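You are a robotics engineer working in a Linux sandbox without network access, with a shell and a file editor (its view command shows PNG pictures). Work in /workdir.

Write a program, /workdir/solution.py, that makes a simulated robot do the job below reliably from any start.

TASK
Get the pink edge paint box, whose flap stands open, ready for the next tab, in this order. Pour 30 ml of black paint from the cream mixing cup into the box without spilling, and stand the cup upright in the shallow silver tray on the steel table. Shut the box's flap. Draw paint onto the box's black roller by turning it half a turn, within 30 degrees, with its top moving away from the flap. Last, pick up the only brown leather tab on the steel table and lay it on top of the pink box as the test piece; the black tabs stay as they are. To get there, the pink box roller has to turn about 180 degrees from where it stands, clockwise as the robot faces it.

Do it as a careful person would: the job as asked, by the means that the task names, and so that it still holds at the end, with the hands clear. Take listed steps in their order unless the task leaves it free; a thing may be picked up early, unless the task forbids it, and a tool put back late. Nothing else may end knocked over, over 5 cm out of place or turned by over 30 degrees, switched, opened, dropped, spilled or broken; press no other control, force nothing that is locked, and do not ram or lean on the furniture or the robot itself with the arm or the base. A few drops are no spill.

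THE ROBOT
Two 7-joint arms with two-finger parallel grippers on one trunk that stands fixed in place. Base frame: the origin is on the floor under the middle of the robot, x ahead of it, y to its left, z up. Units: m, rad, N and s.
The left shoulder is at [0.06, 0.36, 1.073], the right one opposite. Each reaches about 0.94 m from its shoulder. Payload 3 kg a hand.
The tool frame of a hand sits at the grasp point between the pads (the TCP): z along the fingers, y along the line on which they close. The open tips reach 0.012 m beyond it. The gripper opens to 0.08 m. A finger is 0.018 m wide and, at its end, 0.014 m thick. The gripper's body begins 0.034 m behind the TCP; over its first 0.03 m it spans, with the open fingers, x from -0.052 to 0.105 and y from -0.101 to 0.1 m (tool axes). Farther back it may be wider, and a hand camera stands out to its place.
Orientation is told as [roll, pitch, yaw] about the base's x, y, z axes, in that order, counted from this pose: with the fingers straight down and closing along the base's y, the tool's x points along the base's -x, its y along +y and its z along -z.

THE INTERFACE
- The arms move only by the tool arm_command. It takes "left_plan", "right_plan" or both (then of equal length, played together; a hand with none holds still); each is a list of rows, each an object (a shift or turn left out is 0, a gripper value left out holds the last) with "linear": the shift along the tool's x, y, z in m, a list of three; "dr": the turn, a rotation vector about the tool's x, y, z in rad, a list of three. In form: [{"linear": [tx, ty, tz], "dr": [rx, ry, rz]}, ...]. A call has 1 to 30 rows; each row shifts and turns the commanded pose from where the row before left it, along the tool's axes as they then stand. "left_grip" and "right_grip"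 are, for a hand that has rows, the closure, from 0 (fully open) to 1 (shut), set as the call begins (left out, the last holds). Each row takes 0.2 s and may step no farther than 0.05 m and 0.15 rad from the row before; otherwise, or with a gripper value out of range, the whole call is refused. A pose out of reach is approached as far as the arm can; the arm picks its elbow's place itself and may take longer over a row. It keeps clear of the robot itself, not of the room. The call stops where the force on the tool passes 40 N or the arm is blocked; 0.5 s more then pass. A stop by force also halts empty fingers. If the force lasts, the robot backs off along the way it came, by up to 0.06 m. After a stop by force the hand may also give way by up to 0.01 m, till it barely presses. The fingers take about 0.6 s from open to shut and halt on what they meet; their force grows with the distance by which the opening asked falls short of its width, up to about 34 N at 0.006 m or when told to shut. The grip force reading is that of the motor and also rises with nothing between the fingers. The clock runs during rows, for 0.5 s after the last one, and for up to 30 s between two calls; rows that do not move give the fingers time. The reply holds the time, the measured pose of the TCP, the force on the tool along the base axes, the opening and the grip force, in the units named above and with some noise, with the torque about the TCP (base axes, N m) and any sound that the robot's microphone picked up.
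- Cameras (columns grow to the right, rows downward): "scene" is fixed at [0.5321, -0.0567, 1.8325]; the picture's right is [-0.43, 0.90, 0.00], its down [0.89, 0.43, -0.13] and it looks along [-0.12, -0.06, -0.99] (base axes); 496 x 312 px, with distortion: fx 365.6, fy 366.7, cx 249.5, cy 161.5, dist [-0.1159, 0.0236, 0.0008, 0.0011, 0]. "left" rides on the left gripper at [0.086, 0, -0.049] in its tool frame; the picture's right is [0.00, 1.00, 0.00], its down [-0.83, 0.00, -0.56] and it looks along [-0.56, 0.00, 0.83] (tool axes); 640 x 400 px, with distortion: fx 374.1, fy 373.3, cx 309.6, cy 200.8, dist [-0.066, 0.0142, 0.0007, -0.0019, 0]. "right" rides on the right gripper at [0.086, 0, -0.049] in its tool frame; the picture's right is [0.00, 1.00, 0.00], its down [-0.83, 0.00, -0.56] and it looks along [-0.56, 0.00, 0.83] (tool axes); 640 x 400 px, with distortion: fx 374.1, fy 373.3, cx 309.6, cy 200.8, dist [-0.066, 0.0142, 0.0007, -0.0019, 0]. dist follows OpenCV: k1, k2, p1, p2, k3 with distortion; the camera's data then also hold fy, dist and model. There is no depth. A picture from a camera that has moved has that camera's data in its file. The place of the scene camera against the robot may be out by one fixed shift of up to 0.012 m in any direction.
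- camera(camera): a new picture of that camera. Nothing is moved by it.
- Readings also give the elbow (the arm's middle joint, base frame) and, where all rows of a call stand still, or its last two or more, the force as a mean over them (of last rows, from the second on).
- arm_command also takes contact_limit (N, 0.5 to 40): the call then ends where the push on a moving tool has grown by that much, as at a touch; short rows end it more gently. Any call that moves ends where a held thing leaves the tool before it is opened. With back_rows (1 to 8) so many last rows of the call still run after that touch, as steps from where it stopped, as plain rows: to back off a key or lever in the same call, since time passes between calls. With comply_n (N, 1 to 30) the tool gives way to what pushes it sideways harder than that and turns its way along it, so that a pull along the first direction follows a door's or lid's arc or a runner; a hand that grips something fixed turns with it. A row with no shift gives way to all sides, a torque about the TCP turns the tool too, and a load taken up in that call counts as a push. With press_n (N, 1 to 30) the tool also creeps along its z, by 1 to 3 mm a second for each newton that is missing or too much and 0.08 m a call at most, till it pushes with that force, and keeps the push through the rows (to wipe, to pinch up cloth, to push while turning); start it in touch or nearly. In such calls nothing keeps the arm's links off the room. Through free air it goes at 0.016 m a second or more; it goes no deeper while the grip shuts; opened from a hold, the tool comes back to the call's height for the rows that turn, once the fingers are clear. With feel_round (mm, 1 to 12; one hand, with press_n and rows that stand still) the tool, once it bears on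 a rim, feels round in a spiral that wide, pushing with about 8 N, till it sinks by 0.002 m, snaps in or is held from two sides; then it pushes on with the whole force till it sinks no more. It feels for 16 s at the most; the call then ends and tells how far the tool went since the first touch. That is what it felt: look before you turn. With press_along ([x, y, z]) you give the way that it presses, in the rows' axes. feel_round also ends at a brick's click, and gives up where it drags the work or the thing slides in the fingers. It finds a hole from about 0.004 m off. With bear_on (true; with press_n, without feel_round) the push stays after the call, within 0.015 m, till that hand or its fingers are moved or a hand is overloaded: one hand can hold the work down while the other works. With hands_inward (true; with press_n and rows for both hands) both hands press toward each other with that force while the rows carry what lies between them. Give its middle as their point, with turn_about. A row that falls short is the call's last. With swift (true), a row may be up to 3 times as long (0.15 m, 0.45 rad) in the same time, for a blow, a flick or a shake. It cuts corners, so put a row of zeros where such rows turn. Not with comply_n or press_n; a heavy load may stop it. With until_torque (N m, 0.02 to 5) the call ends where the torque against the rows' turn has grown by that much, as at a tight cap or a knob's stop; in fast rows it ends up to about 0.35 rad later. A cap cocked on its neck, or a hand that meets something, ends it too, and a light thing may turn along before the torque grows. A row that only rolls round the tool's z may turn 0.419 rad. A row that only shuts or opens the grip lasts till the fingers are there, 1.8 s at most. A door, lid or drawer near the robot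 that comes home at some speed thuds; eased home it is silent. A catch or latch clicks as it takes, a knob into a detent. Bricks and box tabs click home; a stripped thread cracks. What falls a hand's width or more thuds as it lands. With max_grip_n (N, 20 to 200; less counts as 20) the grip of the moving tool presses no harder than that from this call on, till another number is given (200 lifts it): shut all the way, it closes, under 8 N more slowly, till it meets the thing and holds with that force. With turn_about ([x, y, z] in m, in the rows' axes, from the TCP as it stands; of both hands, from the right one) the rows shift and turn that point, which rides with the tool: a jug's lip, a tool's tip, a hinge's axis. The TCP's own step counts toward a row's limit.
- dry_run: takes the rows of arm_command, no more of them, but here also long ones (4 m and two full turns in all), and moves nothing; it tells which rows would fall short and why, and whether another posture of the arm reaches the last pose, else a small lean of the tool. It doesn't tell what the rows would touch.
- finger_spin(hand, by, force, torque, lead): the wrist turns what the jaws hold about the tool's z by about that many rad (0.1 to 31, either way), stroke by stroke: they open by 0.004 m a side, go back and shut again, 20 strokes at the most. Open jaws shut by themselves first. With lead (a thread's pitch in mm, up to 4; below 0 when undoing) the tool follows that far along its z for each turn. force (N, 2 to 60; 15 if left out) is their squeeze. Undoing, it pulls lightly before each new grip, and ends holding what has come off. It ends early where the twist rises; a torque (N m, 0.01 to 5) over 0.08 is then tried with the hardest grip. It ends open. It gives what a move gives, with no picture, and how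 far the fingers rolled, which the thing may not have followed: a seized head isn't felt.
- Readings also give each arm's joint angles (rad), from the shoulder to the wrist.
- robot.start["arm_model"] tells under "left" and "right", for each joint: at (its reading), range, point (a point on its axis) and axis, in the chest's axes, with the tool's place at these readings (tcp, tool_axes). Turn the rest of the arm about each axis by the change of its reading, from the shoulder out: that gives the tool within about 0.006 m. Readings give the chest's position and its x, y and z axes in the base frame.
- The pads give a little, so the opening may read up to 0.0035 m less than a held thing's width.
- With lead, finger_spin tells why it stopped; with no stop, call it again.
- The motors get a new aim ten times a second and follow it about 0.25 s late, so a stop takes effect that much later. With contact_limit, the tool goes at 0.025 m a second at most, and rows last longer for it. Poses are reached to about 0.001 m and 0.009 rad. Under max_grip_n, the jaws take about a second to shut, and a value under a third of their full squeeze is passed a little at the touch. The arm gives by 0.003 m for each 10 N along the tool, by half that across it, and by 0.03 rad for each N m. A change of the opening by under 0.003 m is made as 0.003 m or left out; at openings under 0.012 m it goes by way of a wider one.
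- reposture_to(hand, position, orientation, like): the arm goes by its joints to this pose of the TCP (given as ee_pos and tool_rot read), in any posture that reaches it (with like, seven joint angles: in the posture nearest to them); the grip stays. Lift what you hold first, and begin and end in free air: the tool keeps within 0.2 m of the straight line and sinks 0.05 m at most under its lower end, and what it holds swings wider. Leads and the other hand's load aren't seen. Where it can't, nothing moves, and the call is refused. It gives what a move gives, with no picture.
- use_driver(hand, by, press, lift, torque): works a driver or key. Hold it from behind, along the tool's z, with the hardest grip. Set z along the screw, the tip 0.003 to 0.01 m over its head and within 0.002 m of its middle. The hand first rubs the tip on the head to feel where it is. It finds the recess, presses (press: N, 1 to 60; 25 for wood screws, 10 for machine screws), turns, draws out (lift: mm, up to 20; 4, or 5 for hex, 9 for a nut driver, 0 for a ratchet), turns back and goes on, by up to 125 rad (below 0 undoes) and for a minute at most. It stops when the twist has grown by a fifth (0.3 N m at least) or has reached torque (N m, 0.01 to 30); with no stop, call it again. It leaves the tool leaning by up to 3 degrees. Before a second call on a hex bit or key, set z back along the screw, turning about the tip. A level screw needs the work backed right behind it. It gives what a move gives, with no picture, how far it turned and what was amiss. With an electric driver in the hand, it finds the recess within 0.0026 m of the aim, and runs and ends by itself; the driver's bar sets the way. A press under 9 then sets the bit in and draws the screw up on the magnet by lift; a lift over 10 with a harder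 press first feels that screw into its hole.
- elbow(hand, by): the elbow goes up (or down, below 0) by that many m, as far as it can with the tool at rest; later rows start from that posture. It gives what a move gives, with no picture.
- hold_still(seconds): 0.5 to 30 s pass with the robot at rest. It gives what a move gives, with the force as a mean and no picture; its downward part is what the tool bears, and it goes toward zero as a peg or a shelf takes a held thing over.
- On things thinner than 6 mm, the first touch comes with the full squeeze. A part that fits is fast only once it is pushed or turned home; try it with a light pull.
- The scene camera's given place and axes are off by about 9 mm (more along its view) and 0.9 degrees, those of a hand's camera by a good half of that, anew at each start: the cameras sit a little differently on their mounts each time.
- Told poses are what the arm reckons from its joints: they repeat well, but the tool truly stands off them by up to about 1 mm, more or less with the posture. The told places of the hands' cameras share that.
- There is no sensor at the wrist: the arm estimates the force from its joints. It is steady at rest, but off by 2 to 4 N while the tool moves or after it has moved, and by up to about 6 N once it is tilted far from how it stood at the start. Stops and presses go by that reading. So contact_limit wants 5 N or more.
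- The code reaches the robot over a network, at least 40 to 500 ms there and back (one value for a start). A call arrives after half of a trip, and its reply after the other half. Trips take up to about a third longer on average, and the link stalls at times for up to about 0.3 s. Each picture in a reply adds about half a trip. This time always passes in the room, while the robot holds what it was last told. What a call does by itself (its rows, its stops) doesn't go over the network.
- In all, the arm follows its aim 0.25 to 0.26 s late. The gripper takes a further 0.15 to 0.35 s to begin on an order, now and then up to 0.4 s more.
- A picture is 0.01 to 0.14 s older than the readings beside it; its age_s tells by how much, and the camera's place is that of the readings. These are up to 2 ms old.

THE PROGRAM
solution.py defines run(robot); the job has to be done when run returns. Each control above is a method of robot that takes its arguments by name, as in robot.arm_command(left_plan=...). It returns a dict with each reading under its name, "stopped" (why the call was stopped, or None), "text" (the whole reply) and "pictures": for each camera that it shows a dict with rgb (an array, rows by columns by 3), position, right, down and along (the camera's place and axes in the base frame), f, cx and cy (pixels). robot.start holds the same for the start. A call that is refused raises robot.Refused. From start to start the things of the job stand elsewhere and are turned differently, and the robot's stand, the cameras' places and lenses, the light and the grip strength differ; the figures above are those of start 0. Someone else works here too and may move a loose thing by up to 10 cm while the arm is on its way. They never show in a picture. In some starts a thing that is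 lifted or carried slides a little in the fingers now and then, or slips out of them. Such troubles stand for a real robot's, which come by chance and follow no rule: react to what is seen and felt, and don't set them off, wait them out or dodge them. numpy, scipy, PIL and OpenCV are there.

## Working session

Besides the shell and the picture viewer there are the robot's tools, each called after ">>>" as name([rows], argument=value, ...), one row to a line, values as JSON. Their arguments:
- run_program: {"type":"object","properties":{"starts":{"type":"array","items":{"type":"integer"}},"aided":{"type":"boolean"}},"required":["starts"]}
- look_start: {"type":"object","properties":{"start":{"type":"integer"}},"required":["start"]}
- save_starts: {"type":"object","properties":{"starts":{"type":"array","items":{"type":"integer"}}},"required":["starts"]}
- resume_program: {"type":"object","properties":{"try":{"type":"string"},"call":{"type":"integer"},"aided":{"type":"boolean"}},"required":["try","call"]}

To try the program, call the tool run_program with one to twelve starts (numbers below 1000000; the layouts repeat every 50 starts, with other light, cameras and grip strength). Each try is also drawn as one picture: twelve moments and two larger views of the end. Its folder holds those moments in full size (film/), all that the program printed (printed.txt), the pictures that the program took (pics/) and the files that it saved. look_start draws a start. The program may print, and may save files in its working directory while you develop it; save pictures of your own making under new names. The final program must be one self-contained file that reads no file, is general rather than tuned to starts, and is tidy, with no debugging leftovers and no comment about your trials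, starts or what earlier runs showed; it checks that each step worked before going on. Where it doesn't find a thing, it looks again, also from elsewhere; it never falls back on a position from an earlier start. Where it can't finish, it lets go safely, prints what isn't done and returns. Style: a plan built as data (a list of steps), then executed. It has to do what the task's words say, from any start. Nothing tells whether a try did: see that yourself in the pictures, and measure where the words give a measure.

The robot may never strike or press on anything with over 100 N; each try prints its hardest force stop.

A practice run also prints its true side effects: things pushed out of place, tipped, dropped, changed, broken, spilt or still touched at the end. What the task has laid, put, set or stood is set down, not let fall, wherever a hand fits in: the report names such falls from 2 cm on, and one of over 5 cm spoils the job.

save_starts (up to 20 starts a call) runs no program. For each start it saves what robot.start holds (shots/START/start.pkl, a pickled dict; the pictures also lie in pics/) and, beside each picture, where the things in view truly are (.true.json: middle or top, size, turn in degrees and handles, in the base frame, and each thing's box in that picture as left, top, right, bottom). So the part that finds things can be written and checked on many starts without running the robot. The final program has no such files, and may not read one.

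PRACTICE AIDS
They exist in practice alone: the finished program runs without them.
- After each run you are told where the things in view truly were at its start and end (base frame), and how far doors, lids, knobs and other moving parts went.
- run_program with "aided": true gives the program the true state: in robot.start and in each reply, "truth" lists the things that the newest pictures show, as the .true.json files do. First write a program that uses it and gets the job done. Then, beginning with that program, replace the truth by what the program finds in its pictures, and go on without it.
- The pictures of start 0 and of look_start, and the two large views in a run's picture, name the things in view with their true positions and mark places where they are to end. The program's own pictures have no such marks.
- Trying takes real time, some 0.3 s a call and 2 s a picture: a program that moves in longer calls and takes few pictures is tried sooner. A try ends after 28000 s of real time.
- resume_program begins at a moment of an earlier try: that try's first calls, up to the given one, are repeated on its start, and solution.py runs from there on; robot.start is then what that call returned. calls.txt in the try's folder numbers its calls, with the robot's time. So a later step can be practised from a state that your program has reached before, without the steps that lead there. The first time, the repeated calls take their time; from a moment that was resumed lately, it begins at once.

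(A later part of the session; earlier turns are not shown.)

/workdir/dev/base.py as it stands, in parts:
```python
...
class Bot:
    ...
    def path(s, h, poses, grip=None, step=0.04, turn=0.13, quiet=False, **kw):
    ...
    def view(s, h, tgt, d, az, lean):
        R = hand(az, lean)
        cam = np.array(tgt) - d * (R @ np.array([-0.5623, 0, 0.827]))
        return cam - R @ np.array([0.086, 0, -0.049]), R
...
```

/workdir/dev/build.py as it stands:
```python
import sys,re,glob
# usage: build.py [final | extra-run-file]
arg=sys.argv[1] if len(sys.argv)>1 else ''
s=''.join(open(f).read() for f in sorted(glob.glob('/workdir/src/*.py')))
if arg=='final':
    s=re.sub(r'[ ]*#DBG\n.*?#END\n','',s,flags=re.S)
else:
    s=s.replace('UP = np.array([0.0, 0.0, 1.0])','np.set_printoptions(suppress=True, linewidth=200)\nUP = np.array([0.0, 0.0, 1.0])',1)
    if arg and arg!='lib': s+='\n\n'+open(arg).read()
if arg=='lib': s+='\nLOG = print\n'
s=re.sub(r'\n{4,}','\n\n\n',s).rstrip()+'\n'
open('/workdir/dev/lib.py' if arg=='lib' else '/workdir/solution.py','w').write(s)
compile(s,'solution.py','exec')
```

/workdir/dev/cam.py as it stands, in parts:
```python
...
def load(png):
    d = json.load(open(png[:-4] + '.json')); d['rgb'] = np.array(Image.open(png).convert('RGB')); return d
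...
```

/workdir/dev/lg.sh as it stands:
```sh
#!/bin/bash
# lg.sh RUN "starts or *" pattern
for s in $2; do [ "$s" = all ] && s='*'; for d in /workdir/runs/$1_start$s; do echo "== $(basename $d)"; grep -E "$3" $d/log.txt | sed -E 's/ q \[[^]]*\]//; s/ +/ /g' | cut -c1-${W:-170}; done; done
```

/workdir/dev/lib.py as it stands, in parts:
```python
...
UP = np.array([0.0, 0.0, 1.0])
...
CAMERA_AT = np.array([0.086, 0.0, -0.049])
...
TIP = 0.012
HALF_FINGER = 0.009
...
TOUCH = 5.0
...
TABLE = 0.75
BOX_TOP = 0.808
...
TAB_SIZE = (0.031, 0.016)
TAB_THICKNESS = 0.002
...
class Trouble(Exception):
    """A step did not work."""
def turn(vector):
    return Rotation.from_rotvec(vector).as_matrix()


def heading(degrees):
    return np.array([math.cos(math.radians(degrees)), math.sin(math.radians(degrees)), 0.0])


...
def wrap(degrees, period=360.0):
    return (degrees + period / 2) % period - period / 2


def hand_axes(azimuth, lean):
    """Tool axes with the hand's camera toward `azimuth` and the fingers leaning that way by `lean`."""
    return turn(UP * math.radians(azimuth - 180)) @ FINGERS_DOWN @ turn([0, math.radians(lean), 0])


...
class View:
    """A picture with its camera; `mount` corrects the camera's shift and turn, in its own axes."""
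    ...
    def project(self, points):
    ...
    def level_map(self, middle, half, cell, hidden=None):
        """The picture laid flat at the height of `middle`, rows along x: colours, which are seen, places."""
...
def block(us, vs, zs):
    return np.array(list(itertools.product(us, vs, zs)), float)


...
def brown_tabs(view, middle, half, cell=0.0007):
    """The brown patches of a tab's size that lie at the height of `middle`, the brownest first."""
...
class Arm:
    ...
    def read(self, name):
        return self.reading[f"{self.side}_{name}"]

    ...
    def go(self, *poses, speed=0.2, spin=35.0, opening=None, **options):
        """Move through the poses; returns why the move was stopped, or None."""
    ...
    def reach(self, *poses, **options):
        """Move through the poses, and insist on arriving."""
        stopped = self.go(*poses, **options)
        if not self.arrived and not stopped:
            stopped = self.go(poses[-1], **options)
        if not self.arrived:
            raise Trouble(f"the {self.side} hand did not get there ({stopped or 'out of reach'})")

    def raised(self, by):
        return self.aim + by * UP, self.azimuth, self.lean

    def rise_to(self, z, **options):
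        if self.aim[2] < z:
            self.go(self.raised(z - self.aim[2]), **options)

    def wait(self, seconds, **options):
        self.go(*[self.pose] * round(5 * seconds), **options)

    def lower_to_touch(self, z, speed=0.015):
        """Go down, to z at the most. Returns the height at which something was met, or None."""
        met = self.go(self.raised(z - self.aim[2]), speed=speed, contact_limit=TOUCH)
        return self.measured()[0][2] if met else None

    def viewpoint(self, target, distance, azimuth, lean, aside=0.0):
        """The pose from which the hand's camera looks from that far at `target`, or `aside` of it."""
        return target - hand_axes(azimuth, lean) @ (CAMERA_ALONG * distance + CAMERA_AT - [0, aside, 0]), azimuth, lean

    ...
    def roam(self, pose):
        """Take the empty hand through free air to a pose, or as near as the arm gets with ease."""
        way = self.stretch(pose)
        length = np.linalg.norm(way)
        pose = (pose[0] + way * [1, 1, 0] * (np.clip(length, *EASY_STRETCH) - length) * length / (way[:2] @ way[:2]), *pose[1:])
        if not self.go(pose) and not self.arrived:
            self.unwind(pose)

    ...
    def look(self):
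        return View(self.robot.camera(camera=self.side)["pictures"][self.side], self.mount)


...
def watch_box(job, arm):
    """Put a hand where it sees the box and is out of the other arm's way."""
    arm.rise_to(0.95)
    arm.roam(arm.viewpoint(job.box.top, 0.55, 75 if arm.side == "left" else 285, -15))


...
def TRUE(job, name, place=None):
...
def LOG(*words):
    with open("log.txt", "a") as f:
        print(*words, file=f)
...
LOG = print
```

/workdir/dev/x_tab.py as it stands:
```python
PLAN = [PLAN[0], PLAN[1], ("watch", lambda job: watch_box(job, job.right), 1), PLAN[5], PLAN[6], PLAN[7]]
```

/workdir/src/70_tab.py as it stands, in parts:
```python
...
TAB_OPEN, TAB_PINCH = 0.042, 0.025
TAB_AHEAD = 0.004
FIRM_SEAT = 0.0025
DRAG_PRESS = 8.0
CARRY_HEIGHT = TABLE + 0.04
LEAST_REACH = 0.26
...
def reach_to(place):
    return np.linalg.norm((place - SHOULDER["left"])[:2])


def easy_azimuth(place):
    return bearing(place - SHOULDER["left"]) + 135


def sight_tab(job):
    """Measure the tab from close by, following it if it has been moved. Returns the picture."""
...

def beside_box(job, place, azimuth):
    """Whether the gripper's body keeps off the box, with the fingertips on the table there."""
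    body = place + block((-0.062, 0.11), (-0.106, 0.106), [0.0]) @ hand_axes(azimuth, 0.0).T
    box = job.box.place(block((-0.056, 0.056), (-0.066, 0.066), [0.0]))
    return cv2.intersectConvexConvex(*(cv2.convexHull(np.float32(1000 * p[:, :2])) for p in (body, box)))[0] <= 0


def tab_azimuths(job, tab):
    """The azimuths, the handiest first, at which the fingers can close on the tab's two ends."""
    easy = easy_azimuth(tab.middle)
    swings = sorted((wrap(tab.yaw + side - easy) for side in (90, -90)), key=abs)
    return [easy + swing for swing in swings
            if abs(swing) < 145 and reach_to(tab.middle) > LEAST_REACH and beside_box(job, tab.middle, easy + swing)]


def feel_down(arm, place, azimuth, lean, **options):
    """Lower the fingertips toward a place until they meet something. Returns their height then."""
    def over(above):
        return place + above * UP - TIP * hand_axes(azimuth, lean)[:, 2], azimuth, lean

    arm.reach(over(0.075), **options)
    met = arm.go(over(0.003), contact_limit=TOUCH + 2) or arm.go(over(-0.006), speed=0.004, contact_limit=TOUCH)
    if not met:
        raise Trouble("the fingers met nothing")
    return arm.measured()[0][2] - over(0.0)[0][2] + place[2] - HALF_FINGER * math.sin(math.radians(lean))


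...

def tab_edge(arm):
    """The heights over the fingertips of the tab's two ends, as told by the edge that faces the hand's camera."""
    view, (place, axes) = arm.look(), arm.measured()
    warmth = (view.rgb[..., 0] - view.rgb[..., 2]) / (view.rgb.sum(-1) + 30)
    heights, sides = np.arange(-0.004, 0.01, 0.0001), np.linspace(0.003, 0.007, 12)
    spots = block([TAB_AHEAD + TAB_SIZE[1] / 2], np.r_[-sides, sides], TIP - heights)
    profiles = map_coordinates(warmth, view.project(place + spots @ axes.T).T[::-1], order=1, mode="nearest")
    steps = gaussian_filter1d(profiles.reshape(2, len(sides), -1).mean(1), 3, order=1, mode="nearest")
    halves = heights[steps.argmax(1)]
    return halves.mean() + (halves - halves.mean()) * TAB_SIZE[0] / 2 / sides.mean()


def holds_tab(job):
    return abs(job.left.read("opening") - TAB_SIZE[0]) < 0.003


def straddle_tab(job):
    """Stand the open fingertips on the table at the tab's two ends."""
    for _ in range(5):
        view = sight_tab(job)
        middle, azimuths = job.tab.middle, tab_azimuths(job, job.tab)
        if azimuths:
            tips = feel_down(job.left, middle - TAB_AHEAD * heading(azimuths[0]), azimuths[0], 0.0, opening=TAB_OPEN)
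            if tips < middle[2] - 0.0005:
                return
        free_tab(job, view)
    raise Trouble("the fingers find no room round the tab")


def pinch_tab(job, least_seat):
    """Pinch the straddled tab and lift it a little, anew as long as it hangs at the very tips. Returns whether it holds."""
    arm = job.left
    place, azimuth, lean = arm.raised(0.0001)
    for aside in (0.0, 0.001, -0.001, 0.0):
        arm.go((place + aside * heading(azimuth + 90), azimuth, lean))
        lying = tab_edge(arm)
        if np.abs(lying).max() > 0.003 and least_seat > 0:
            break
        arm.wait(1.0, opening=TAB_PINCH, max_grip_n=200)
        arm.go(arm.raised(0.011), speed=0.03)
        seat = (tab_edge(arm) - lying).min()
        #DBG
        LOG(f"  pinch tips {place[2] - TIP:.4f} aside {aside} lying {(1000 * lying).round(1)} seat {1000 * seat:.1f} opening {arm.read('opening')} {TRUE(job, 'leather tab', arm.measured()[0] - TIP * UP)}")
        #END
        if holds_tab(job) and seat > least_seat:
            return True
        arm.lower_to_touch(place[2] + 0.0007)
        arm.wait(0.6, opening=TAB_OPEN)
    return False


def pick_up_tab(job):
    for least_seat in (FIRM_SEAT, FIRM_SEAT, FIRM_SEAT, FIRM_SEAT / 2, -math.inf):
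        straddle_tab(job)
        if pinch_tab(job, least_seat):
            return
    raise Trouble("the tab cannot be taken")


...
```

>>> run_program(starts=[18,16,44,39], aided=true)

```text
start 18: the program ran to its end; ended at 303 s after 228 calls; force stops 16, the hardest at 40 N; side effects: none; picture: runs/027_start18/film.png
truly, at the start (base frame, m): mixing cup middle [0.552, -0.252, 0.795], turned 5.0 degrees; edge paint box middle [0.26, -0.194, 0.788], turned -95.0 degrees; drying tray middle [0.835, -0.236, 0.758], turned 163.0 degrees; pink paint box flap middle [0.26, -0.195, 0.838], turned to 115.0 degrees (shut 0.0, open 115.0); pink box roller middle [0.258, -0.224, 0.794], turned to 0.0 degrees (shut 0.0, open 360.0); leather tab middle [0.279, 0.332, 0.751], turned 95.0 degrees; leather tab middle [0.527, -0.015, 0.762], turned 18.0 degrees; leather tab middle [0.539, -0.011, 0.761], turned 20.0 degrees; leather tab middle [0.541, -0.027, 0.759], turned -39.0 degrees; leather tab middle [0.561, -0.031, 0.762], turned -12.0 degrees; leather tab middle [0.552, -0.004, 0.76], turned -21.0 degrees; leather tab middle [0.539, 0.019, 0.759], turned -7.0 degrees; leather tab middle [0.511, 0.001, 0.757], turned -78.0 degrees; leather tab middle [0.547, -0.015, 0.757], turned 45.0 degrees; leather tab middle [0.518, -0.039, 0.757], turned 41.0 degrees; leather tab middle [0.514, -0.033, 0.755], turned -33.0 degrees
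truly, at the end (base frame, m): mixing cup middle [0.552, -0.252, 0.795], turned 5.0 degrees; edge paint box middle [0.261, -0.194, 0.788], turned -95.0 degrees; drying tray middle [0.835, -0.236, 0.758], turned 163.0 degrees; pink paint box flap middle [0.264, -0.153, 0.807], turned to -0.0 degrees (shut 0.0, open 115.0); pink box roller middle [0.258, -0.224, 0.794], turned to 179.7 degrees (shut 0.0, open 360.0); leather tab middle [0.266, -0.157, 0.809], turned 2.0 degrees; wiping rag middle [0.336, 0.143, 0.76], its own corners [[0.257, 0.187, 0.759], [0.262, 0.091, 0.762], [0.41, 0.07, 0.757], [0.402, 0.163, 0.76]], 39% lying open
truly, parts that move: pink paint box flap turns from 0 (shut) to 115 (open) degrees: 115 at the start, -0 to 115 on the way, -0 at the end; pink box roller turns from 0 (shut) to 360 (open) degrees: 0 at the start, 0 to 181.4 on the way, 179.7 at the end
Turned the roller by 173 degrees.
Trying to lay the brown tab on the box: the fingers find no room round the tab.
Trying to lay the brown tab on the box: the fingers find no room round the tab.
Trying to lay the brown tab on the box: the fingers find no room round the tab.
Done.

start 16: the program ran to its end; ended at 198 s after 144 calls; force stops 0; side effects: none; picture: runs/027_start16/film.png
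truly, at the start (base frame, m): mixing cup middle [0.606, -0.215, 0.795], turned 45.0 degrees; edge paint box middle [0.41, -0.144, 0.788], turned -95.0 degrees; drying tray middle [0.92, -0.16, 0.758], turned 123.0 degrees; pink paint box flap middle [0.41, -0.145, 0.838], turned to 115.0 degrees (shut 0.0, open 115.0); pink box roller middle [0.408, -0.174, 0.794], turned to 0.0 degrees (shut 0.0, open 360.0); leather tab middle [0.596, 0.24, 0.751], turned 160.0 degrees; leather tab middle [0.396, 0.064, 0.751], turned -66.0 degrees; leather tab middle [0.42, 0.053, 0.751], turned -68.0 degrees; leather tab middle [0.374, 0.057, 0.751], turned -88.0 degrees; leather tab middle [0.471, -0.025, 0.76], turned -30.0 degrees; leather tab middle [0.491, 0.006, 0.758], turned 54.0 degrees; leather tab middle [0.39, -0.018, 0.751], turned -58.0 degrees; leather tab middle [0.512, 0.008, 0.761], turned -64.0 degrees; leather tab middle [0.476, -0.002, 0.754], turned 37.0 degrees; leather tab middle [0.497, 0.064, 0.753], turned -79.0 degrees; leather tab middle [0.489, 0.078, 0.751], turned -40.0 degrees
truly, at the end (base frame, m): mixing cup middle [0.606, -0.215, 0.795], turned 45.0 degrees; edge paint box middle [0.411, -0.144, 0.788], turned -95.0 degrees; drying tray middle [0.92, -0.16, 0.758], turned 123.0 degrees; pink paint box flap middle [0.414, -0.102, 0.807], turned to -0.0 degrees (shut 0.0, open 115.0); pink box roller middle [0.408, -0.174, 0.794], turned to 188.2 degrees (shut 0.0, open 360.0); leather tab middle [0.413, -0.108, 0.809], turned 176.0 degrees; wiping rag middle [0.486, 0.193, 0.76], its own corners [[0.407, 0.237, 0.759], [0.412, 0.141, 0.762], [0.56, 0.12, 0.757], [0.552, 0.212, 0.76]], 40% lying open; leather tab middle [0.549, 0.125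, 0.751], turned -45.0 degrees; leather tab middle [0.489, 0.078, 0.751], turned -40.0 degrees; leather tab middle [0.569, 0.092, 0.758], turned 1.0 degrees
truly, parts that move: pink paint box flap turns from 0 (shut) to 115 (open) degrees: 115 at the start, -0 to 115 on the way, -0 at the end; pink box roller turns from 0 (shut) to 360 (open) degrees: 0 at the start, 0 to 188.7 on the way, 188.2 at the end
Turned the roller by 177 degrees.
Done.

start 44: the program ran to its end; ended at 121 s after 82 calls; force stops 0; side effects: none; picture: runs/027_start44/film.png
truly, at the start (base frame, m): mixing cup middle [0.425, -0.247, 0.795], turned 19.0 degrees; edge paint box middle [0.26, -0.194, 0.788], turned -95.0 degrees; drying tray middle [0.791, -0.176, 0.758], turned -9.0 degrees; pink paint box flap middle [0.26, -0.195, 0.838], turned to 115.0 degrees (shut 0.0, open 115.0); pink box roller middle [0.258, -0.224, 0.794], turned to 0.0 degrees (shut 0.0, open 360.0); leather tab middle [0.32, 0.251, 0.751], turned -80.0 degrees; leather tab middle [0.419, 0.042, 0.758], turned 1.0 degrees; leather tab middle [0.409, 0.023, 0.757], turned 5.0 degrees; leather tab middle [0.416, 0.032, 0.756], turned -33.0 degrees; leather tab middle [0.445, 0.03, 0.758], turned -39.0 degrees; leather tab middle [0.408, 0.001, 0.758], turned -36.0 degrees; leather tab middle [0.414, 0.005, 0.757], turned 11.0 degrees; leather tab middle [0.378, -0.017, 0.761], turned 74.0 degrees; leather tab middle [0.416, 0.026, 0.754], turned 3.0 degrees; leather tab middle [0.42, 0.008, 0.755], turned -1.0 degrees; leather tab middle [0.382, 0.03, 0.754], turned 33.0 degrees
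truly, at the end (base frame, m): mixing cup middle [0.425, -0.247, 0.795], turned 19.0 degrees; edge paint box middle [0.261, -0.194, 0.788], turned -95.0 degrees; drying tray middle [0.791, -0.176, 0.758], turned -9.0 degrees; pink paint box flap middle [0.264, -0.152, 0.807], turned to -0.0 degrees (shut 0.0, open 115.0); pink box roller middle [0.258, -0.224, 0.794], turned to 179.9 degrees (shut 0.0, open 360.0); leather tab middle [0.265, -0.159, 0.809], turned 177.0 degrees; wiping rag middle [0.336, 0.143, 0.76], its own corners [[0.257, 0.187, 0.759], [0.262, 0.091, 0.762], [0.41, 0.07, 0.757], [0.402, 0.163, 0.76]], 39% lying open
truly, parts that move: pink paint box flap turns from 0 (shut) to 115 (open) degrees: 115 at the start, -0 to 115 on the way, -0 at the end; pink box roller turns from 0 (shut) to 360 (open) degrees: 0 at the start, 0 to 185.1 on the way, 179.9 at the end
Turned the roller by 176 degrees.
Done.

start 39: the program ran to its end; ended at 132 s after 75 calls; force stops 0; side effects: none; picture: runs/027_start39/film.png
truly, at the start (base frame, m): mixing cup middle [0.527, -0.151, 0.795], turned -33.0 degrees; edge paint box middle [0.36, -0.094, 0.788], turned -95.0 degrees; drying tray middle [0.7, -0.145, 0.758], turned 0.0 degrees; pink paint box flap middle [0.36, -0.095, 0.838], turned to 115.0 degrees (shut 0.0, open 115.0); pink box roller middle [0.358, -0.124, 0.794], turned to 0.0 degrees (shut 0.0, open 360.0); leather tab middle [0.325, 0.377, 0.751], turned 84.0 degrees; leather tab middle [0.572, 0.14, 0.758], turned -68.0 degrees; leather tab middle [0.598, 0.126, 0.756], turned 18.0 degrees; leather tab middle [0.627, 0.085, 0.762], turned 18.0 degrees; leather tab middle [0.639, 0.119, 0.759],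 turned -7.0 degrees; leather tab middle [0.642, 0.151, 0.759], turned 30.0 degrees; leather tab middle [0.611, 0.101, 0.757], turned -78.0 degrees; leather tab middle [0.594, 0.148, 0.754], turned 14.0 degrees; leather tab middle [0.584, 0.114, 0.755], turned -13.0 degrees; leather tab middle [0.622, 0.163, 0.756], turned -4.0 degrees; leather tab middle [0.639, 0.089, 0.761], turned 20.0 degrees
truly, at the end (base frame, m): mixing cup middle [0.527, -0.151, 0.795], turned -33.0 degrees; edge paint box middle [0.361, -0.094, 0.788], turned -95.0 degrees; drying tray middle [0.7, -0.145, 0.758], turned 0.0 degrees; pink paint box flap middle [0.365, -0.052, 0.807], turned to -0.0 degrees (shut 0.0, open 115.0); pink box roller middle [0.359, -0.124, 0.794], turned to 177.4 degrees (shut 0.0, open 360.0); leather tab middle [0.365, -0.058, 0.809], turned -5.0 degrees; wiping rag middle [0.436, 0.243, 0.76], its own corners [[0.357, 0.287, 0.759], [0.362, 0.191, 0.762], [0.51, 0.17, 0.757], [0.502, 0.263, 0.76]], 39% lying open; leather tab middle [0.499, 0.176, 0.751], turned -45.0 degrees; leather tab middle [0.519, 0.142, 0.758], turned 1.0 degrees; leather tab middle [0.482, 0.13, 0.754], turned 33.0 degrees; leather tab middle [0.516, 0.132, 0.756], turned -33.0 degrees; leather tab middle [0.439, 0.128, 0.751], turned -40.0 degrees; leather tab middle [0.47, 0.125, 0.752], turned 75.0 degrees; leather tab middle [0.509, 0.123, 0.757], turned 5.0 degrees; leather tab middle [0.545, 0.13, 0.758], turned -39.0 degrees; leather tab middle [0.561, 0.14, 0.756], turned 33.0 degrees
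truly, parts that move: pink paint box flap turns from 0 (shut) to 115 (open) degrees: 115 at the start, -0 to 115 on the way, -0 at the end; pink box roller turns from 0 (shut) to 360 (open) degrees: 0 at the start, 0 to 180.3 on the way, 177.4 at the end
Turned the roller by 182 degrees.
Done.
```

```bash
cd /workdir && W=140 dev/lg.sh 027 all "^  pinch|^  free|^  laid|UNW|MISS None"; grep -n -B4 -m1 "^  free" runs/027_start18/log.txt | cut -c1-250
```

```text
== 027_start16
 free top 0.7521 shift [ 0.035 -0.035 0. ] TRUE err [ 11.4 -11.3 1. ] yaw 163.0 tilt 0
 pinch tips 0.7503 aside 0.0 lying [-0.5 -0.8] seat 1.4 opening 0.0304 TRUE err [-1.6 -3.2 -1.7] yaw 163.0 tilt 1
 pinch tips 0.7503 aside 0.001 lying [-0.2 -0.5] seat 2.4 opening 0.0304 TRUE err [-1.1 -2.4 -3. ] yaw 163.0 tilt 2
 pinch tips 0.7503 aside -0.001 lying [0.6 0.3] seat 1.1 opening 0.0294 TRUE err [-1. -2.5 -6.6] yaw 163.0 tilt 16
 pinch tips 0.7503 aside 0.0 lying [2. 1.7] seat 0.4 opening 0.0304 TRUE err [-1.3 -2.6 -3.5] yaw 163.0 tilt 5
 pinch tips 0.7503 aside 0.0 lying [-1. 3.7] seat -2.6 opening 0.0301 TRUE err [-1.6 -2.6 -4.3] yaw 163.0 tilt 8
 laid TRUE err [-0. 0.3 1. ] yaw 176.0 tilt 0
== 027_start18
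 free top 0.7518 shift [0.05 0. 0. ] TRUE err [49.6 1.2 1. ] yaw 95.0 tilt 0
 free top 0.7519 shift [0.05 0. 0. ] TRUE err [49.2 0.9 1. ] yaw 94.0 tilt 0
 free top 0.7519 shift [ 0.048 -0.013 0. ] TRUE err [ 47.6 -11.1 1. ] yaw 95.0 tilt 0
 free top 0.7523 shift [ 0.048 -0.013 0. ] TRUE err [ 46.3 -10.6 1. ] yaw 97.0 tilt 0
 free top 0.7521 shift [ 0.048 -0.013 0. ] TRUE err [ 48. -11.7 1. ] yaw 97.0 tilt 0
 free top 0.7521 shift [ 0.048 -0.013 0. ] TRUE err [ 47.2 -11.9 1. ] yaw 96.0 tilt 0
 free top 0.7519 shift [ 0.043 -0.025 0. ] TRUE err [ 41.5 -23.2 1. ] yaw 98.0 tilt 0
 free top 0.7520 shift [ 0.043 -0.025 0. ] TRUE err [ 41.3 -21.3 1. ] yaw 100.0 tilt 0
 free top 0.7521 shift [ 0.043 -0.025 0. ] TRUE err [ 40.6 -23.1 1. ] yaw 99.0 tilt 0
 free top 0.7521 shift [ 0.035 -0.035 0. ] TRUE err [ 33. -29.6 1. ] yaw 100.0 tilt 0
 free top 0.7520 shift [ 0.035 -0.035 0. ] TRUE err [ 34.1 -32.8 1. ] yaw 99.0 tilt 0
 free top 0.7522 shift [ 0.035 -0.035 0. ] TRUE err [ 32.7 -29.4 1. ] yaw 102.0 tilt 0
 free top 0.7521 shift [ 0.035 -0.035 0. ] TRUE err [ 32.8 -27.8 1. ] yaw 107.0 tilt 0
 free top 0.7520 shift [0.035 0. 0. ] TRUE err [26. 0.2 1. ] yaw 104.0 tilt 0
 free top 0.7522 shift [0.035 0. 0. ] TRUE err [13.6 1.9 1. ] yaw 109.0 tilt 0
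 pinch tips 0.7502 aside 0.0 lying [1.6 1. ] seat 2.4 opening 0.0305 TRUE err [ 3.8 1.8 -3.7] yaw 109.0 tilt 1
 pinch tips 0.7502 aside 0.001 lying [1.3 0.7] seat 2.4 opening 0.03 TRUE err [ 3.8 1.4 -6.6] yaw 109.0 tilt 10
 pinch tips 0.7502 aside -0.001 lying [0.3 0.9] seat 3.2 opening 0.0298 TRUE err [ 4.4 1.6 -7.7] yaw 113.0 tilt 17
 laid TRUE err [0.1 0.1 1. ] yaw 2.0 tilt 0
== 027_start39
 pinch tips 0.7506 aside 0.0 lying [-0.3 -0.3] seat 3.4 opening 0.0304 TRUE err [ 3.2 -0.6 -4.8] yaw 83.0 tilt 1
 laid TRUE err [-0. 1.2 1. ] yaw -5.0 tilt 0
== 027_start44
 pinch tips 0.7503 aside 0.0 lying [1.3 1. ] seat 1.6 opening 0.0303 TRUE err [ 1.9 0.6 -2.9] yaw -80.0 tilt 3
 pinch tips 0.7503 aside 0.001 lying [1.2 1.2] seat 5.0 opening 0.0304 TRUE err [ 2. 0.1 -6.4] yaw -80.0 tilt 2
 laid TRUE err [-0.6 0.9 1. ] yaw 177.0 tilt 0
64-l t=79.6 [0.2837 0.3327 0.7663] az 173 ln 20.0 err [-0.1  0.5  0.1] 0.2 F [0.9, 1.3, -0.3] op 0.0005 q [ 0.03  0.14  0.07  2.99 -0.04  0.36  0.02] 
65-l t=81.0 [0.2837 0.3327 0.7573] az 173 ln 20.0 err [0.  0.5 8.9] 0.2 F [0.9, 1.6, 1.2] op 0.0005 q [ 0.03  0.14  0.07  2.99 -0.04  0.36  0.02] MISS stopped in row 4 (left hand): the force on the tool changed by as much as was asked; the c
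66-l t=83.1 [0.3337 0.3332 0.7662] az 173 ln 20.0 err [-43.    0.5  -1.7] 0.2 F [0.1, 0.8, -0.3] op 0.0005 q [ 0.03  0.16  0.07  2.96 -0.04  0.37  0.02] MISS stopped in row 8 (left hand): the force on the tool passed its limit at 40 N (the readings
67-l t=84.0 [0.2907 0.3337 0.7745] az 173 ln 20.1 err [ 0.4 -0.2 -0.2] 0.2 F [0.6, 0.6, -1.1] op 0.0005 q [ 0.03  0.11  0.08  2.98 -0.03  0.4   0.01] 
68:  free top 0.7518 shift [0.05 0.   0.  ] TRUE err [49.6  1.2  1. ] yaw 95.0 tilt 0
```

```bash
cd /workdir && python - <<'E'
from PIL import Image
import numpy as np,glob,json
fs=[]
for r in ('027_start16',):
    l=[f for f in sorted(glob.glob(f'runs/{r}/pics/*_left.png')) if json.load(open(f[:-4]+'.json'))['position'][2]<0.826]
    print(r,len(l))
    fs+=l[4:]
ims=[Image.open(f).crop((170,260,470,400)).resize((450,210),Image.LANCZOS) for f in fs]
W=Image.new('RGB',(1350,210*((len(ims)+2)//3)))
for i,im in enumerate(ims): W.paste(im,((i%3)*450,(i//3)*210))
W.save('/tmp/m.png')
E
python - <<'E'
import json,glob,numpy as np,pickle,sys
sys.path.insert(0,'/workdir/dev')
r=[]
for s in range(50):
    ts=[]
    for f in glob.glob(f'/workdir/shots/{s}/pics/*.true.json'):
        j=json.load(open(f)); j=j if isinstance(j,list) else j.get('things',j)
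        box=[t for t in j if t['name']=='edge paint box']
        if box: b=np.array(box[0]['centre'])
        ts+=[t for t in j if t['name']=='leather tab']
    ts=[t for t in ts if t['centre'][2]<0.7515 and (t['centre'][1]-b[1]>0.33 or (t['centre'][0]-b[0]<0.03 and t['centre'][1]-b[1]>0.25))]
    if ts:
        t=ts[0]; c=np.array(t['centre']); r.append((round(float(np.hypot(c[0]-.06,c[1]-.36)),3),s,c[:2].tolist(),t['yaw']))
print(len(r)); print(sorted(r)[:9])
E
```

```text
027_start16 13
39
[(0.221, 18, [0.279, 0.332], 95.0), (0.266, 39, [0.325, 0.377], 84.0), (0.277, 40, [0.316, 0.255], -174.0), (0.282, 44, [0.32, 0.251], -80.0), (0.288, 33, [0.335, 0.273], 92.0), (0.295, 32, [0.354, 0.34], 28.0), (0.304, 49, [0.363, 0.334], 13.0), (0.315, 31, [0.367, 0.289], 162.0), (0.316, 5, [0.363, 0.271], 87.0)]
```

View /tmp/m.png

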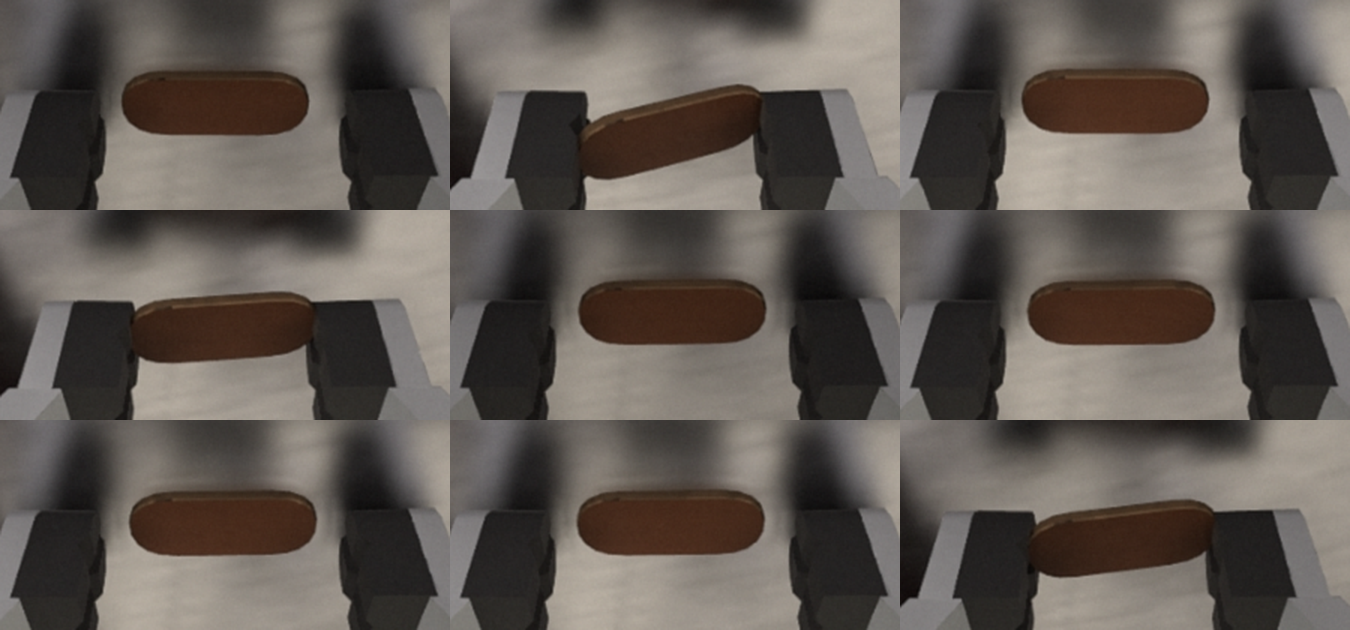

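```bash
cd /workdir && cat > dev/t_seat.py <<'E'
import sys,glob,json,re; sys.path.insert(0,'dev')
from lib import *
import lib; lib.LOG=lambda *a:0
def pic(f):
    d=json.load(open(f[:-4]+'.json')); d['rgb']=cv2.imread(f)[...,::-1]; return d
heights, sides = np.arange(-0.005, 0.011, 0.0001), np.linspace(0.003, 0.007, 12)
def edge(view,s):
    R=view.told[1]
    camaxes=np.array([[0,1,0],[-.827,0,-.5623],[-.5623,0,.827]]).T
    axes=R@camaxes.T; place=view.told[0]-axes@CAMERA_AT
    warmth = (view.rgb[..., 0] - view.rgb[..., 2]) / (view.rgb.sum(-1) + 30)
    spots = block([.012], np.r_[-sides, sides], TIP - heights)
    profiles = map_coordinates(warmth, view.project(place + spots @ axes.T).T[::-1], order=1, mode="nearest")
    steps = gaussian_filter1d(profiles.reshape(2, len(sides), -1).mean(1), s, order=1, mode="nearest")
    halves = heights[steps.argmax(1)]
    return 1000*(halves.mean() + (halves - halves.mean()) * TAB_SIZE[0] / 2 / sides.mean()), place
for run in sys.argv[1:]:
    log=open(f'runs/{run}/log.txt').read()
    m=np.array([float(x) for x in re.search(r'mount \[([^\]]*)\]',log).group(1).split()])/1000
    truths=re.findall(r'pinch .*err \[([^\]]*)\].*tilt (\d+)',log)
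    k=0
    for f in sorted(glob.glob(f'runs/{run}/pics/*_left.png')):
        v=View(pic(f),m); e,p=edge(v,13)
        if p[2]<0.766: ly=e; print('   lying',e.round(1),end='')
        elif p[2]<0.776:
            t,tilt=truths[k]; k+=1
            h=-float(t.split()[2]); dl=15.5*math.sin(math.radians(int(tilt)))
            print(f' true {h-1-dl:.1f} {h-1+dl:.1f} got',np.sort(e-ly).round(1))
E
python dev/t_seat.py 027_start16 027_start18 027_start39 027_start44
```

```text
   lying [-0.5 -0.8] true 0.4 1.0 got [1.2 1.5]
   lying [-0.2 -0.5] true 1.5 2.5 got [2.3 3.5]
   lying [0.6 0.3] true 1.3 9.9 got [1.  9.9]
   lying [ 0.5 -0.4] true 1.1 3.9 got [2.3 4.1]
   lying [ 0.8 -0.4]   lying [ 0.8 -0.1]   lying [1.  0.1]   lying [ 0.8 -0.1] true 1.1 5.5 got [1.1 5.2]
   lying [ 0.4 -0.5] true 2.4 3.0 got [2.8 3.1]
   lying [ 0.7 -0.2] true 2.9 8.3 got [2.2 8.1]
   lying [-0.7 -0.1] true 2.2 11.2 got [3.6 9.5]
   lying [-0.6 -0.9] true 3.5 4.1 got [3.5 3.5]
   lying [1.1 0.5] true 1.1 2.7 got [1.2 2.4]
   lying [0.9 0.3] true 4.9 5.9 got [5.2 5.8]
```

```bash
cd /workdir && python - <<'E'
s=open('src/70_tab.py').read()
s=s.replace("DRAG_PRESS = 8.0\n","PUSH_FROM, PUSH_TO = -0.021, 0.04\n")
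s=s.replace("np.arange(-0.004, 0.01, 0.0001), np","np.arange(-0.005, 0.011, 0.0001), np").replace(".mean(1), 3, order=1",".mean(1), 13, order=1")
a=s.index('def beside_box'); b=s.index('def tab_azimuths')
s=s[:a]+'''def tab_in_space(job, view):
    """The tab's place with its true height, from the picture that it was sighted in and a steeper one."""
    arm = job.left
    arm.rise_to(job.tab.middle[2] + 0.08)
    arm.roam(arm.viewpoint(job.tab.middle, 0.25, arm.azimuth, -10))
    steep = arm.look()
    for tab in brown_tabs(steep, job.tab.middle, 0.06):
        rays = np.c_[job.tab.middle - view.position, steep.position - tab.middle]
        return view.position + rays[:, 0] * np.linalg.lstsq(rays, steep.position - view.position, rcond=None)[0][0]
    return job.tab.middle


def beside_box(job, tips, azimuth, lean=0.0):
    """Whether the gripper keeps off the box, with the fingertips there."""
    body = block(np.linspace(-0.062, 0.11, 18), (-0.106, 0.106), (-0.044, -0.076))
    hand = tips + np.r_[block((-0.012, 0.012), (-0.035, 0.035), [0.0]), body] @ hand_axes(azimuth, lean).T
    box = job.box.place(block((-0.056, 0.056), (-0.066, 0.066), [0.0]))
    hulls = [cv2.convexHull(np.float32(1000 * p[:, :2])) for p in (hand[hand[:, 2] < max(BOX_TOP, tips[2]) + 0.008], box)]
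    return cv2.intersectConvexConvex(*hulls)[0] <= 0


'''+s[b:]
a=s.index('def feel_down'); b=s.index('def tab_edge')
s=s[:a]+'''def free_ways(job, view):
    """The headings, the best first, in which a push takes the tab over bare table to where the fingers have room."""
    cell, half = 0.001, 0.1
    colours, seen, places = view.level_map(job.tab.middle, half, cell)
    edges = np.hypot(*np.gradient(np.log(gaussian_filter(colours.mean(-1), 1.0) + 20))) > 0.08
    lengthwise = (places - job.tab.middle) @ turn(UP * math.radians(job.tab.yaw))
    own = (np.abs(lengthwise[..., :2]) < np.array(TAB_SIZE) / 2 + 0.004).all(-1)
    room = cell * cv2.distanceTransform((own | seen & ~edges).astype(np.uint8), cv2.DIST_L2, 5)

    def worth(way):
        path = np.linspace(PUSH_FROM - HALF_FINGER, PUSH_TO + TAB_SIZE[1] / 2, 16)[:, None] * heading(way)
        rooms, goal = room[tuple(np.round((half + path.T[:2]) / cell).astype(int))], job.tab.middle + path[-1]
        return (8 * np.minimum(rooms - 0.02, 0).mean() + min(rooms[-1], 0.04)
                + min(np.linalg.norm((goal - job.box.top)[:2]), 0.19) + 2 * min(reach_to(goal), LEAST_REACH + 0.02))

    return sorted(range(0, 360, 20), key=worth, reverse=True)


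def push_tab(job, view):
    """Push the tab along the table to a freer spot; the fingers lean if the box or the shoulder is near."""
    def behind(along, above):
        toe = np.array([*tab.middle[:2], TABLE + above]) + along * heading(way)
        return toe - hand_axes(azimuth, lean) @ [-HALF_FINGER, 0, TIP], azimuth, lean

    arm, tab = job.left, job.tab
    easy, lean = easy_azimuth(tab.middle), 0.0 if tab_azimuths(job, tab) else 25.0
    for way in free_ways(job, view)[:9]:
        azimuth = easy + wrap(way + 180 - easy)
        spots = [tab.middle + along * heading(way) for along in (PUSH_FROM - HALF_FINGER, PUSH_TO)]
        if abs(azimuth - easy) > 145 or not all(beside_box(job, spot, azimuth, lean) for spot in spots):
            continue
        arm.rise_to(BOX_TOP + 0.025)
        arm.go(behind(PUSH_FROM, 0.07), opening=0.004)
        if arm.arrived and not arm.go(behind(PUSH_FROM, 0.0012), contact_limit=TOUCH + 2) and arm.arrived:
            arm.go(behind(PUSH_TO, 0.0012), contact_limit=TOUCH + 2)
            arm.go((arm.aim - 0.004 * heading(way) + 0.002 * UP, azimuth, lean), arm.raised(0.02), speed=0.04)
            job.tab = replace(tab, middle=tab.middle + (PUSH_TO + TAB_SIZE[1] / 2) * heading(way))
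            #DBG
            LOG(f"  free way {way} lean {lean} {TRUE(job, 'leather tab', job.tab.middle)}")
            #END
            return
    raise Trouble("the tab cannot be pushed to a freer spot")


'''+s[b:]
a=s.index('def straddle_tab'); b=s.index('def pinch_tab')
s=s[:a]+'''def straddle_tab(job):
    """Stand the open fingertips at the tab's two ends, on what the tab lies on."""
    arm = job.left
    for _ in range(4):
        view = sight_tab(job)
        middle = job.tab.middle
        for azimuth in tab_azimuths(job, job.tab)[:1]:
            arm.reach((middle - TAB_AHEAD * heading(azimuth) + (TIP + 0.075) * UP, azimuth, 0.0), opening=TAB_OPEN)
            met = arm.go(arm.raised(-0.072), contact_limit=TOUCH + 2) or arm.lower_to_touch(middle[2] + TIP - 0.006, 0.004)
            if met and arm.aim[2] - TIP < middle[2] + (0.002 if middle[2] > TABLE + 0.005 else -0.0005):
                return
        place = tab_in_space(job, view)
        #DBG
        LOG(f"  free? {place.round(4)} {TRUE(job, 'leather tab', place)}")
        #END
        on_table = place[2] < TABLE + 0.006
        job.tab = replace(job.tab, middle=np.array([*place[:2], TABLE + TAB_THICKNESS if on_table else place[2]]))
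        if on_table and middle[2] < TABLE + 0.005:
            push_tab(job, view)
    raise Trouble("the fingers find no room round the tab")


'''+s[b:]
open('src/70_tab.py','w').write(s)
E
cat > dev/x_drop.py <<'E'
def dropper(offset):
    def step(job):
        arm = job.left
        if not holds_tab(job):
            pick_up_tab(job)
        arm.rise_to(0.83)
        place = np.array([*(job.box.top[:2] + offset), 0.83])
        az = easy_azimuth(place)
        arm.reach((place, az, 0.0), speed=0.15)
        arm.wait(1.0, opening=TAB_OPEN)
        arm.rise_to(0.9)
        LOG("  free DROPPED at", place.round(3))
    return step

PLAN = [PLAN[0], PLAN[1], ("watch", lambda job: watch_box(job, job.right), 1), PLAN[5],
        ("drop on rag", dropper([0.08, 0.33]), 2), ("drop near box", dropper([-0.01, 0.115]), 3),
        ("drop on pile", dropper([0.2, 0.16]), 3), PLAN[7]]
E
python dev/build.py dev/x_tab.py
```

```text
(no output)
```

>>> run_program(starts=[18,16], aided=true)

```text
start 18: the program ran to its end; ended at 154 s after 111 calls; force stops 0; side effects: none; picture: runs/028_start18/film.png
truly, at the start (base frame, m): mixing cup middle [0.552, -0.252, 0.795], turned 5.0 degrees; edge paint box middle [0.26, -0.194, 0.788], turned -95.0 degrees; drying tray middle [0.835, -0.236, 0.758], turned 163.0 degrees; pink paint box flap middle [0.26, -0.195, 0.838], turned to 115.0 degrees (shut 0.0, open 115.0); pink box roller middle [0.258, -0.224, 0.794], turned to 0.0 degrees (shut 0.0, open 360.0); leather tab middle [0.279, 0.332, 0.751], turned 95.0 degrees; leather tab middle [0.527, -0.015, 0.762], turned 18.0 degrees; leather tab middle [0.539, -0.011, 0.761], turned 20.0 degrees; leather tab middle [0.541, -0.027, 0.759],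 turned -39.0 degrees; leather tab middle [0.561, -0.031, 0.762], turned -12.0 degrees; leather tab middle [0.552, -0.004, 0.76], turned -21.0 degrees; leather tab middle [0.539, 0.019, 0.759], turned -7.0 degrees; leather tab middle [0.511, 0.001, 0.757], turned -78.0 degrees; leather tab middle [0.547, -0.015, 0.757], turned 45.0 degrees; leather tab middle [0.518, -0.039, 0.757], turned 41.0 degrees; leather tab middle [0.514, -0.033, 0.755], turned -33.0 degrees
truly, at the end (base frame, m): mixing cup middle [0.552, -0.252, 0.795], turned 5.0 degrees; edge paint box middle [0.26, -0.194, 0.788], turned -95.0 degrees; drying tray middle [0.835, -0.236, 0.758], turned 163.0 degrees; pink paint box flap middle [0.264, -0.152, 0.807], turned to -0.0 degrees (shut 0.0, open 115.0); pink box roller middle [0.258, -0.224, 0.794], turned to 183.1 degrees (shut 0.0, open 360.0); leather tab middle [0.263, -0.157, 0.809], turned -4.0 degrees; wiping rag middle [0.336, 0.143, 0.76], its own corners [[0.257, 0.187, 0.759], [0.262, 0.091, 0.762], [0.41, 0.07, 0.757], [0.402, 0.163, 0.76]], 39% lying open
truly, parts that move: pink paint box flap turns from 0 (shut) to 115 (open) degrees: 115 at the start, -0 to 115 on the way, -0 at the end; pink box roller turns from 0 (shut) to 360 (open) degrees: 0 at the start, -0.6 to 185.1 on the way, 183.1 at the end
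Turned the roller by 175 degrees.
Done.

start 16: the program ran to its end; ended at 186 s after 132 calls; force stops 0; side effects: none; picture: runs/028_start16/film.png
truly, at the start (base frame, m): mixing cup middle [0.606, -0.215, 0.795], turned 45.0 degrees; edge paint box middle [0.41, -0.144, 0.788], turned -95.0 degrees; drying tray middle [0.92, -0.16, 0.758], turned 123.0 degrees; pink paint box flap middle [0.41, -0.145, 0.838], turned to 115.0 degrees (shut 0.0, open 115.0); pink box roller middle [0.408, -0.174, 0.794], turned to 0.0 degrees (shut 0.0, open 360.0); leather tab middle [0.596, 0.24, 0.751], turned 160.0 degrees; leather tab middle [0.396, 0.064, 0.751], turned -66.0 degrees; leather tab middle [0.42, 0.053, 0.751], turned -68.0 degrees; leather tab middle [0.374, 0.057, 0.751], turned -88.0 degrees; leather tab middle [0.471, -0.025, 0.76], turned -30.0 degrees; leather tab middle [0.491, 0.006, 0.758], turned 54.0 degrees; leather tab middle [0.39, -0.018, 0.751], turned -58.0 degrees; leather tab middle [0.512, 0.008, 0.761], turned -64.0 degrees; leather tab middle [0.476, -0.002, 0.754], turned 37.0 degrees; leather tab middle [0.497, 0.064, 0.753], turned -79.0 degrees; leather tab middle [0.489, 0.078, 0.751], turned -40.0 degrees
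truly, at the end (base frame, m): mixing cup middle [0.606, -0.215, 0.795], turned 45.0 degrees; edge paint box middle [0.409, -0.143, 0.788], turned -94.0 degrees; drying tray middle [0.92, -0.16, 0.758], turned 123.0 degrees; pink paint box flap middle [0.412, -0.102, 0.807], turned to -0.0 degrees (shut 0.0, open 115.0); pink box roller middle [0.407, -0.173, 0.794], turned to 183.8 degrees (shut 0.0, open 360.0); leather tab middle [0.412, -0.107, 0.809], turned 176.0 degrees; wiping rag middle [0.486, 0.193, 0.76], its own corners [[0.407, 0.237, 0.759], [0.412, 0.141, 0.762], [0.56, 0.12, 0.757], [0.552, 0.213, 0.76]], 39% lying open; leather tab middle [0.549, 0.125, 0.751], turned -45.0 degrees; leather tab middle [0.489, 0.078, 0.751], turned -40.0 degrees; leather tab middle [0.569, 0.092, 0.758], turned 1.0 degrees
truly, parts that move: pink paint box flap turns from 0 (shut) to 115 (open) degrees: 115 at the start, -0 to 115 on the way, -0 at the end; pink box roller turns from 0 (shut) to 360 (open) degrees: 0 at the start, 0 to 184 on the way, 183.8 at the end
Turned the roller by 171 degrees.
Done.
```

```bash
cd /workdir && W=140 dev/lg.sh 028 all "^  pinch|^  free|^  laid|UNW|MISS None|40 N"; python dev/build.py dev/x_drop.py
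```

```text
== 028_start16
 free? [0.5957 0.2409 0.7517] TRUE err [-0.3 0.9 0.7] yaw 160.0 tilt 0
 free way 300 lean 0.0 TRUE err [-1.3 -0.7 1. ] yaw -150.0 tilt 0
 pinch tips 0.7503 aside 0.0 lying [-0.2 0.1] seat 0.6 opening 0.0304 TRUE err [ 2.1 -2.2 -1.1] yaw -150.0 tilt 0
 pinch tips 0.7503 aside 0.001 lying [0.2 0.5] seat 2.2 opening 0.0304 TRUE err [ 2.3 -2.9 -4. ] yaw -150.0 tilt 3
 pinch tips 0.7503 aside -0.001 lying [-0.1 -0.1] seat 1.9 opening 0.0299 TRUE err [ 1.5 -3.2 -5.9] yaw -149.0 tilt 12
 pinch tips 0.7503 aside 0.0 lying [ 0.1 -0.2] seat 2.1 opening 0.0304 TRUE err [ 2.2 -3. -3.1] yaw -149.0 tilt 0
 pinch tips 0.7502 aside 0.0 lying [0.2 0.5] seat -0.0 opening 0.0304 TRUE err [ 2. -2.7 -1.1] yaw -149.0 tilt 0
 pinch tips 0.7502 aside 0.001 lying [-0.1 0.2] seat 3.5 opening 0.0306 TRUE err [ 2.3 -3.5 -5.5] yaw -149.0 tilt 3
 laid TRUE err [-0.4 0.8 1. ] yaw 176.0 tilt 0
== 028_start18
 free? [0.2792 0.3328 0.752 ] TRUE err [0.2 0.8 1. ] yaw 95.0 tilt 0
 free way 0 lean 25.0 TRUE err [23.2 -1.2 1. ] yaw 95.0 tilt 0
 free? [0.3036 0.3347 0.752 ] TRUE err [-0.4 0.7 1. ] yaw 95.0 tilt 0
 free way 40 lean 25.0 TRUE err [17.4 16.5 1. ] yaw 128.0 tilt 0
 pinch tips 0.7504 aside 0.0 lying [ 0.7 -0.2] seat 2.2 opening 0.0305 TRUE err [ 3. 2.9 -3.9] yaw 129.0 tilt 2
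 pinch tips 0.7504 aside 0.001 lying [ 0.2 -1. ] seat -9.0 opening 0.0245 TRUE err [2.8 1.4 9.9] yaw 129.0 tilt 0
 pinch tips 0.7504 aside -0.001 lying [1.2 0.3] seat 2.9 opening 0.0305 TRUE err [ 2.5 2.1 -4.2] yaw 129.0 tilt 1
 laid TRUE err [1.3 0.3 1. ] yaw -4.0 tilt 0
```

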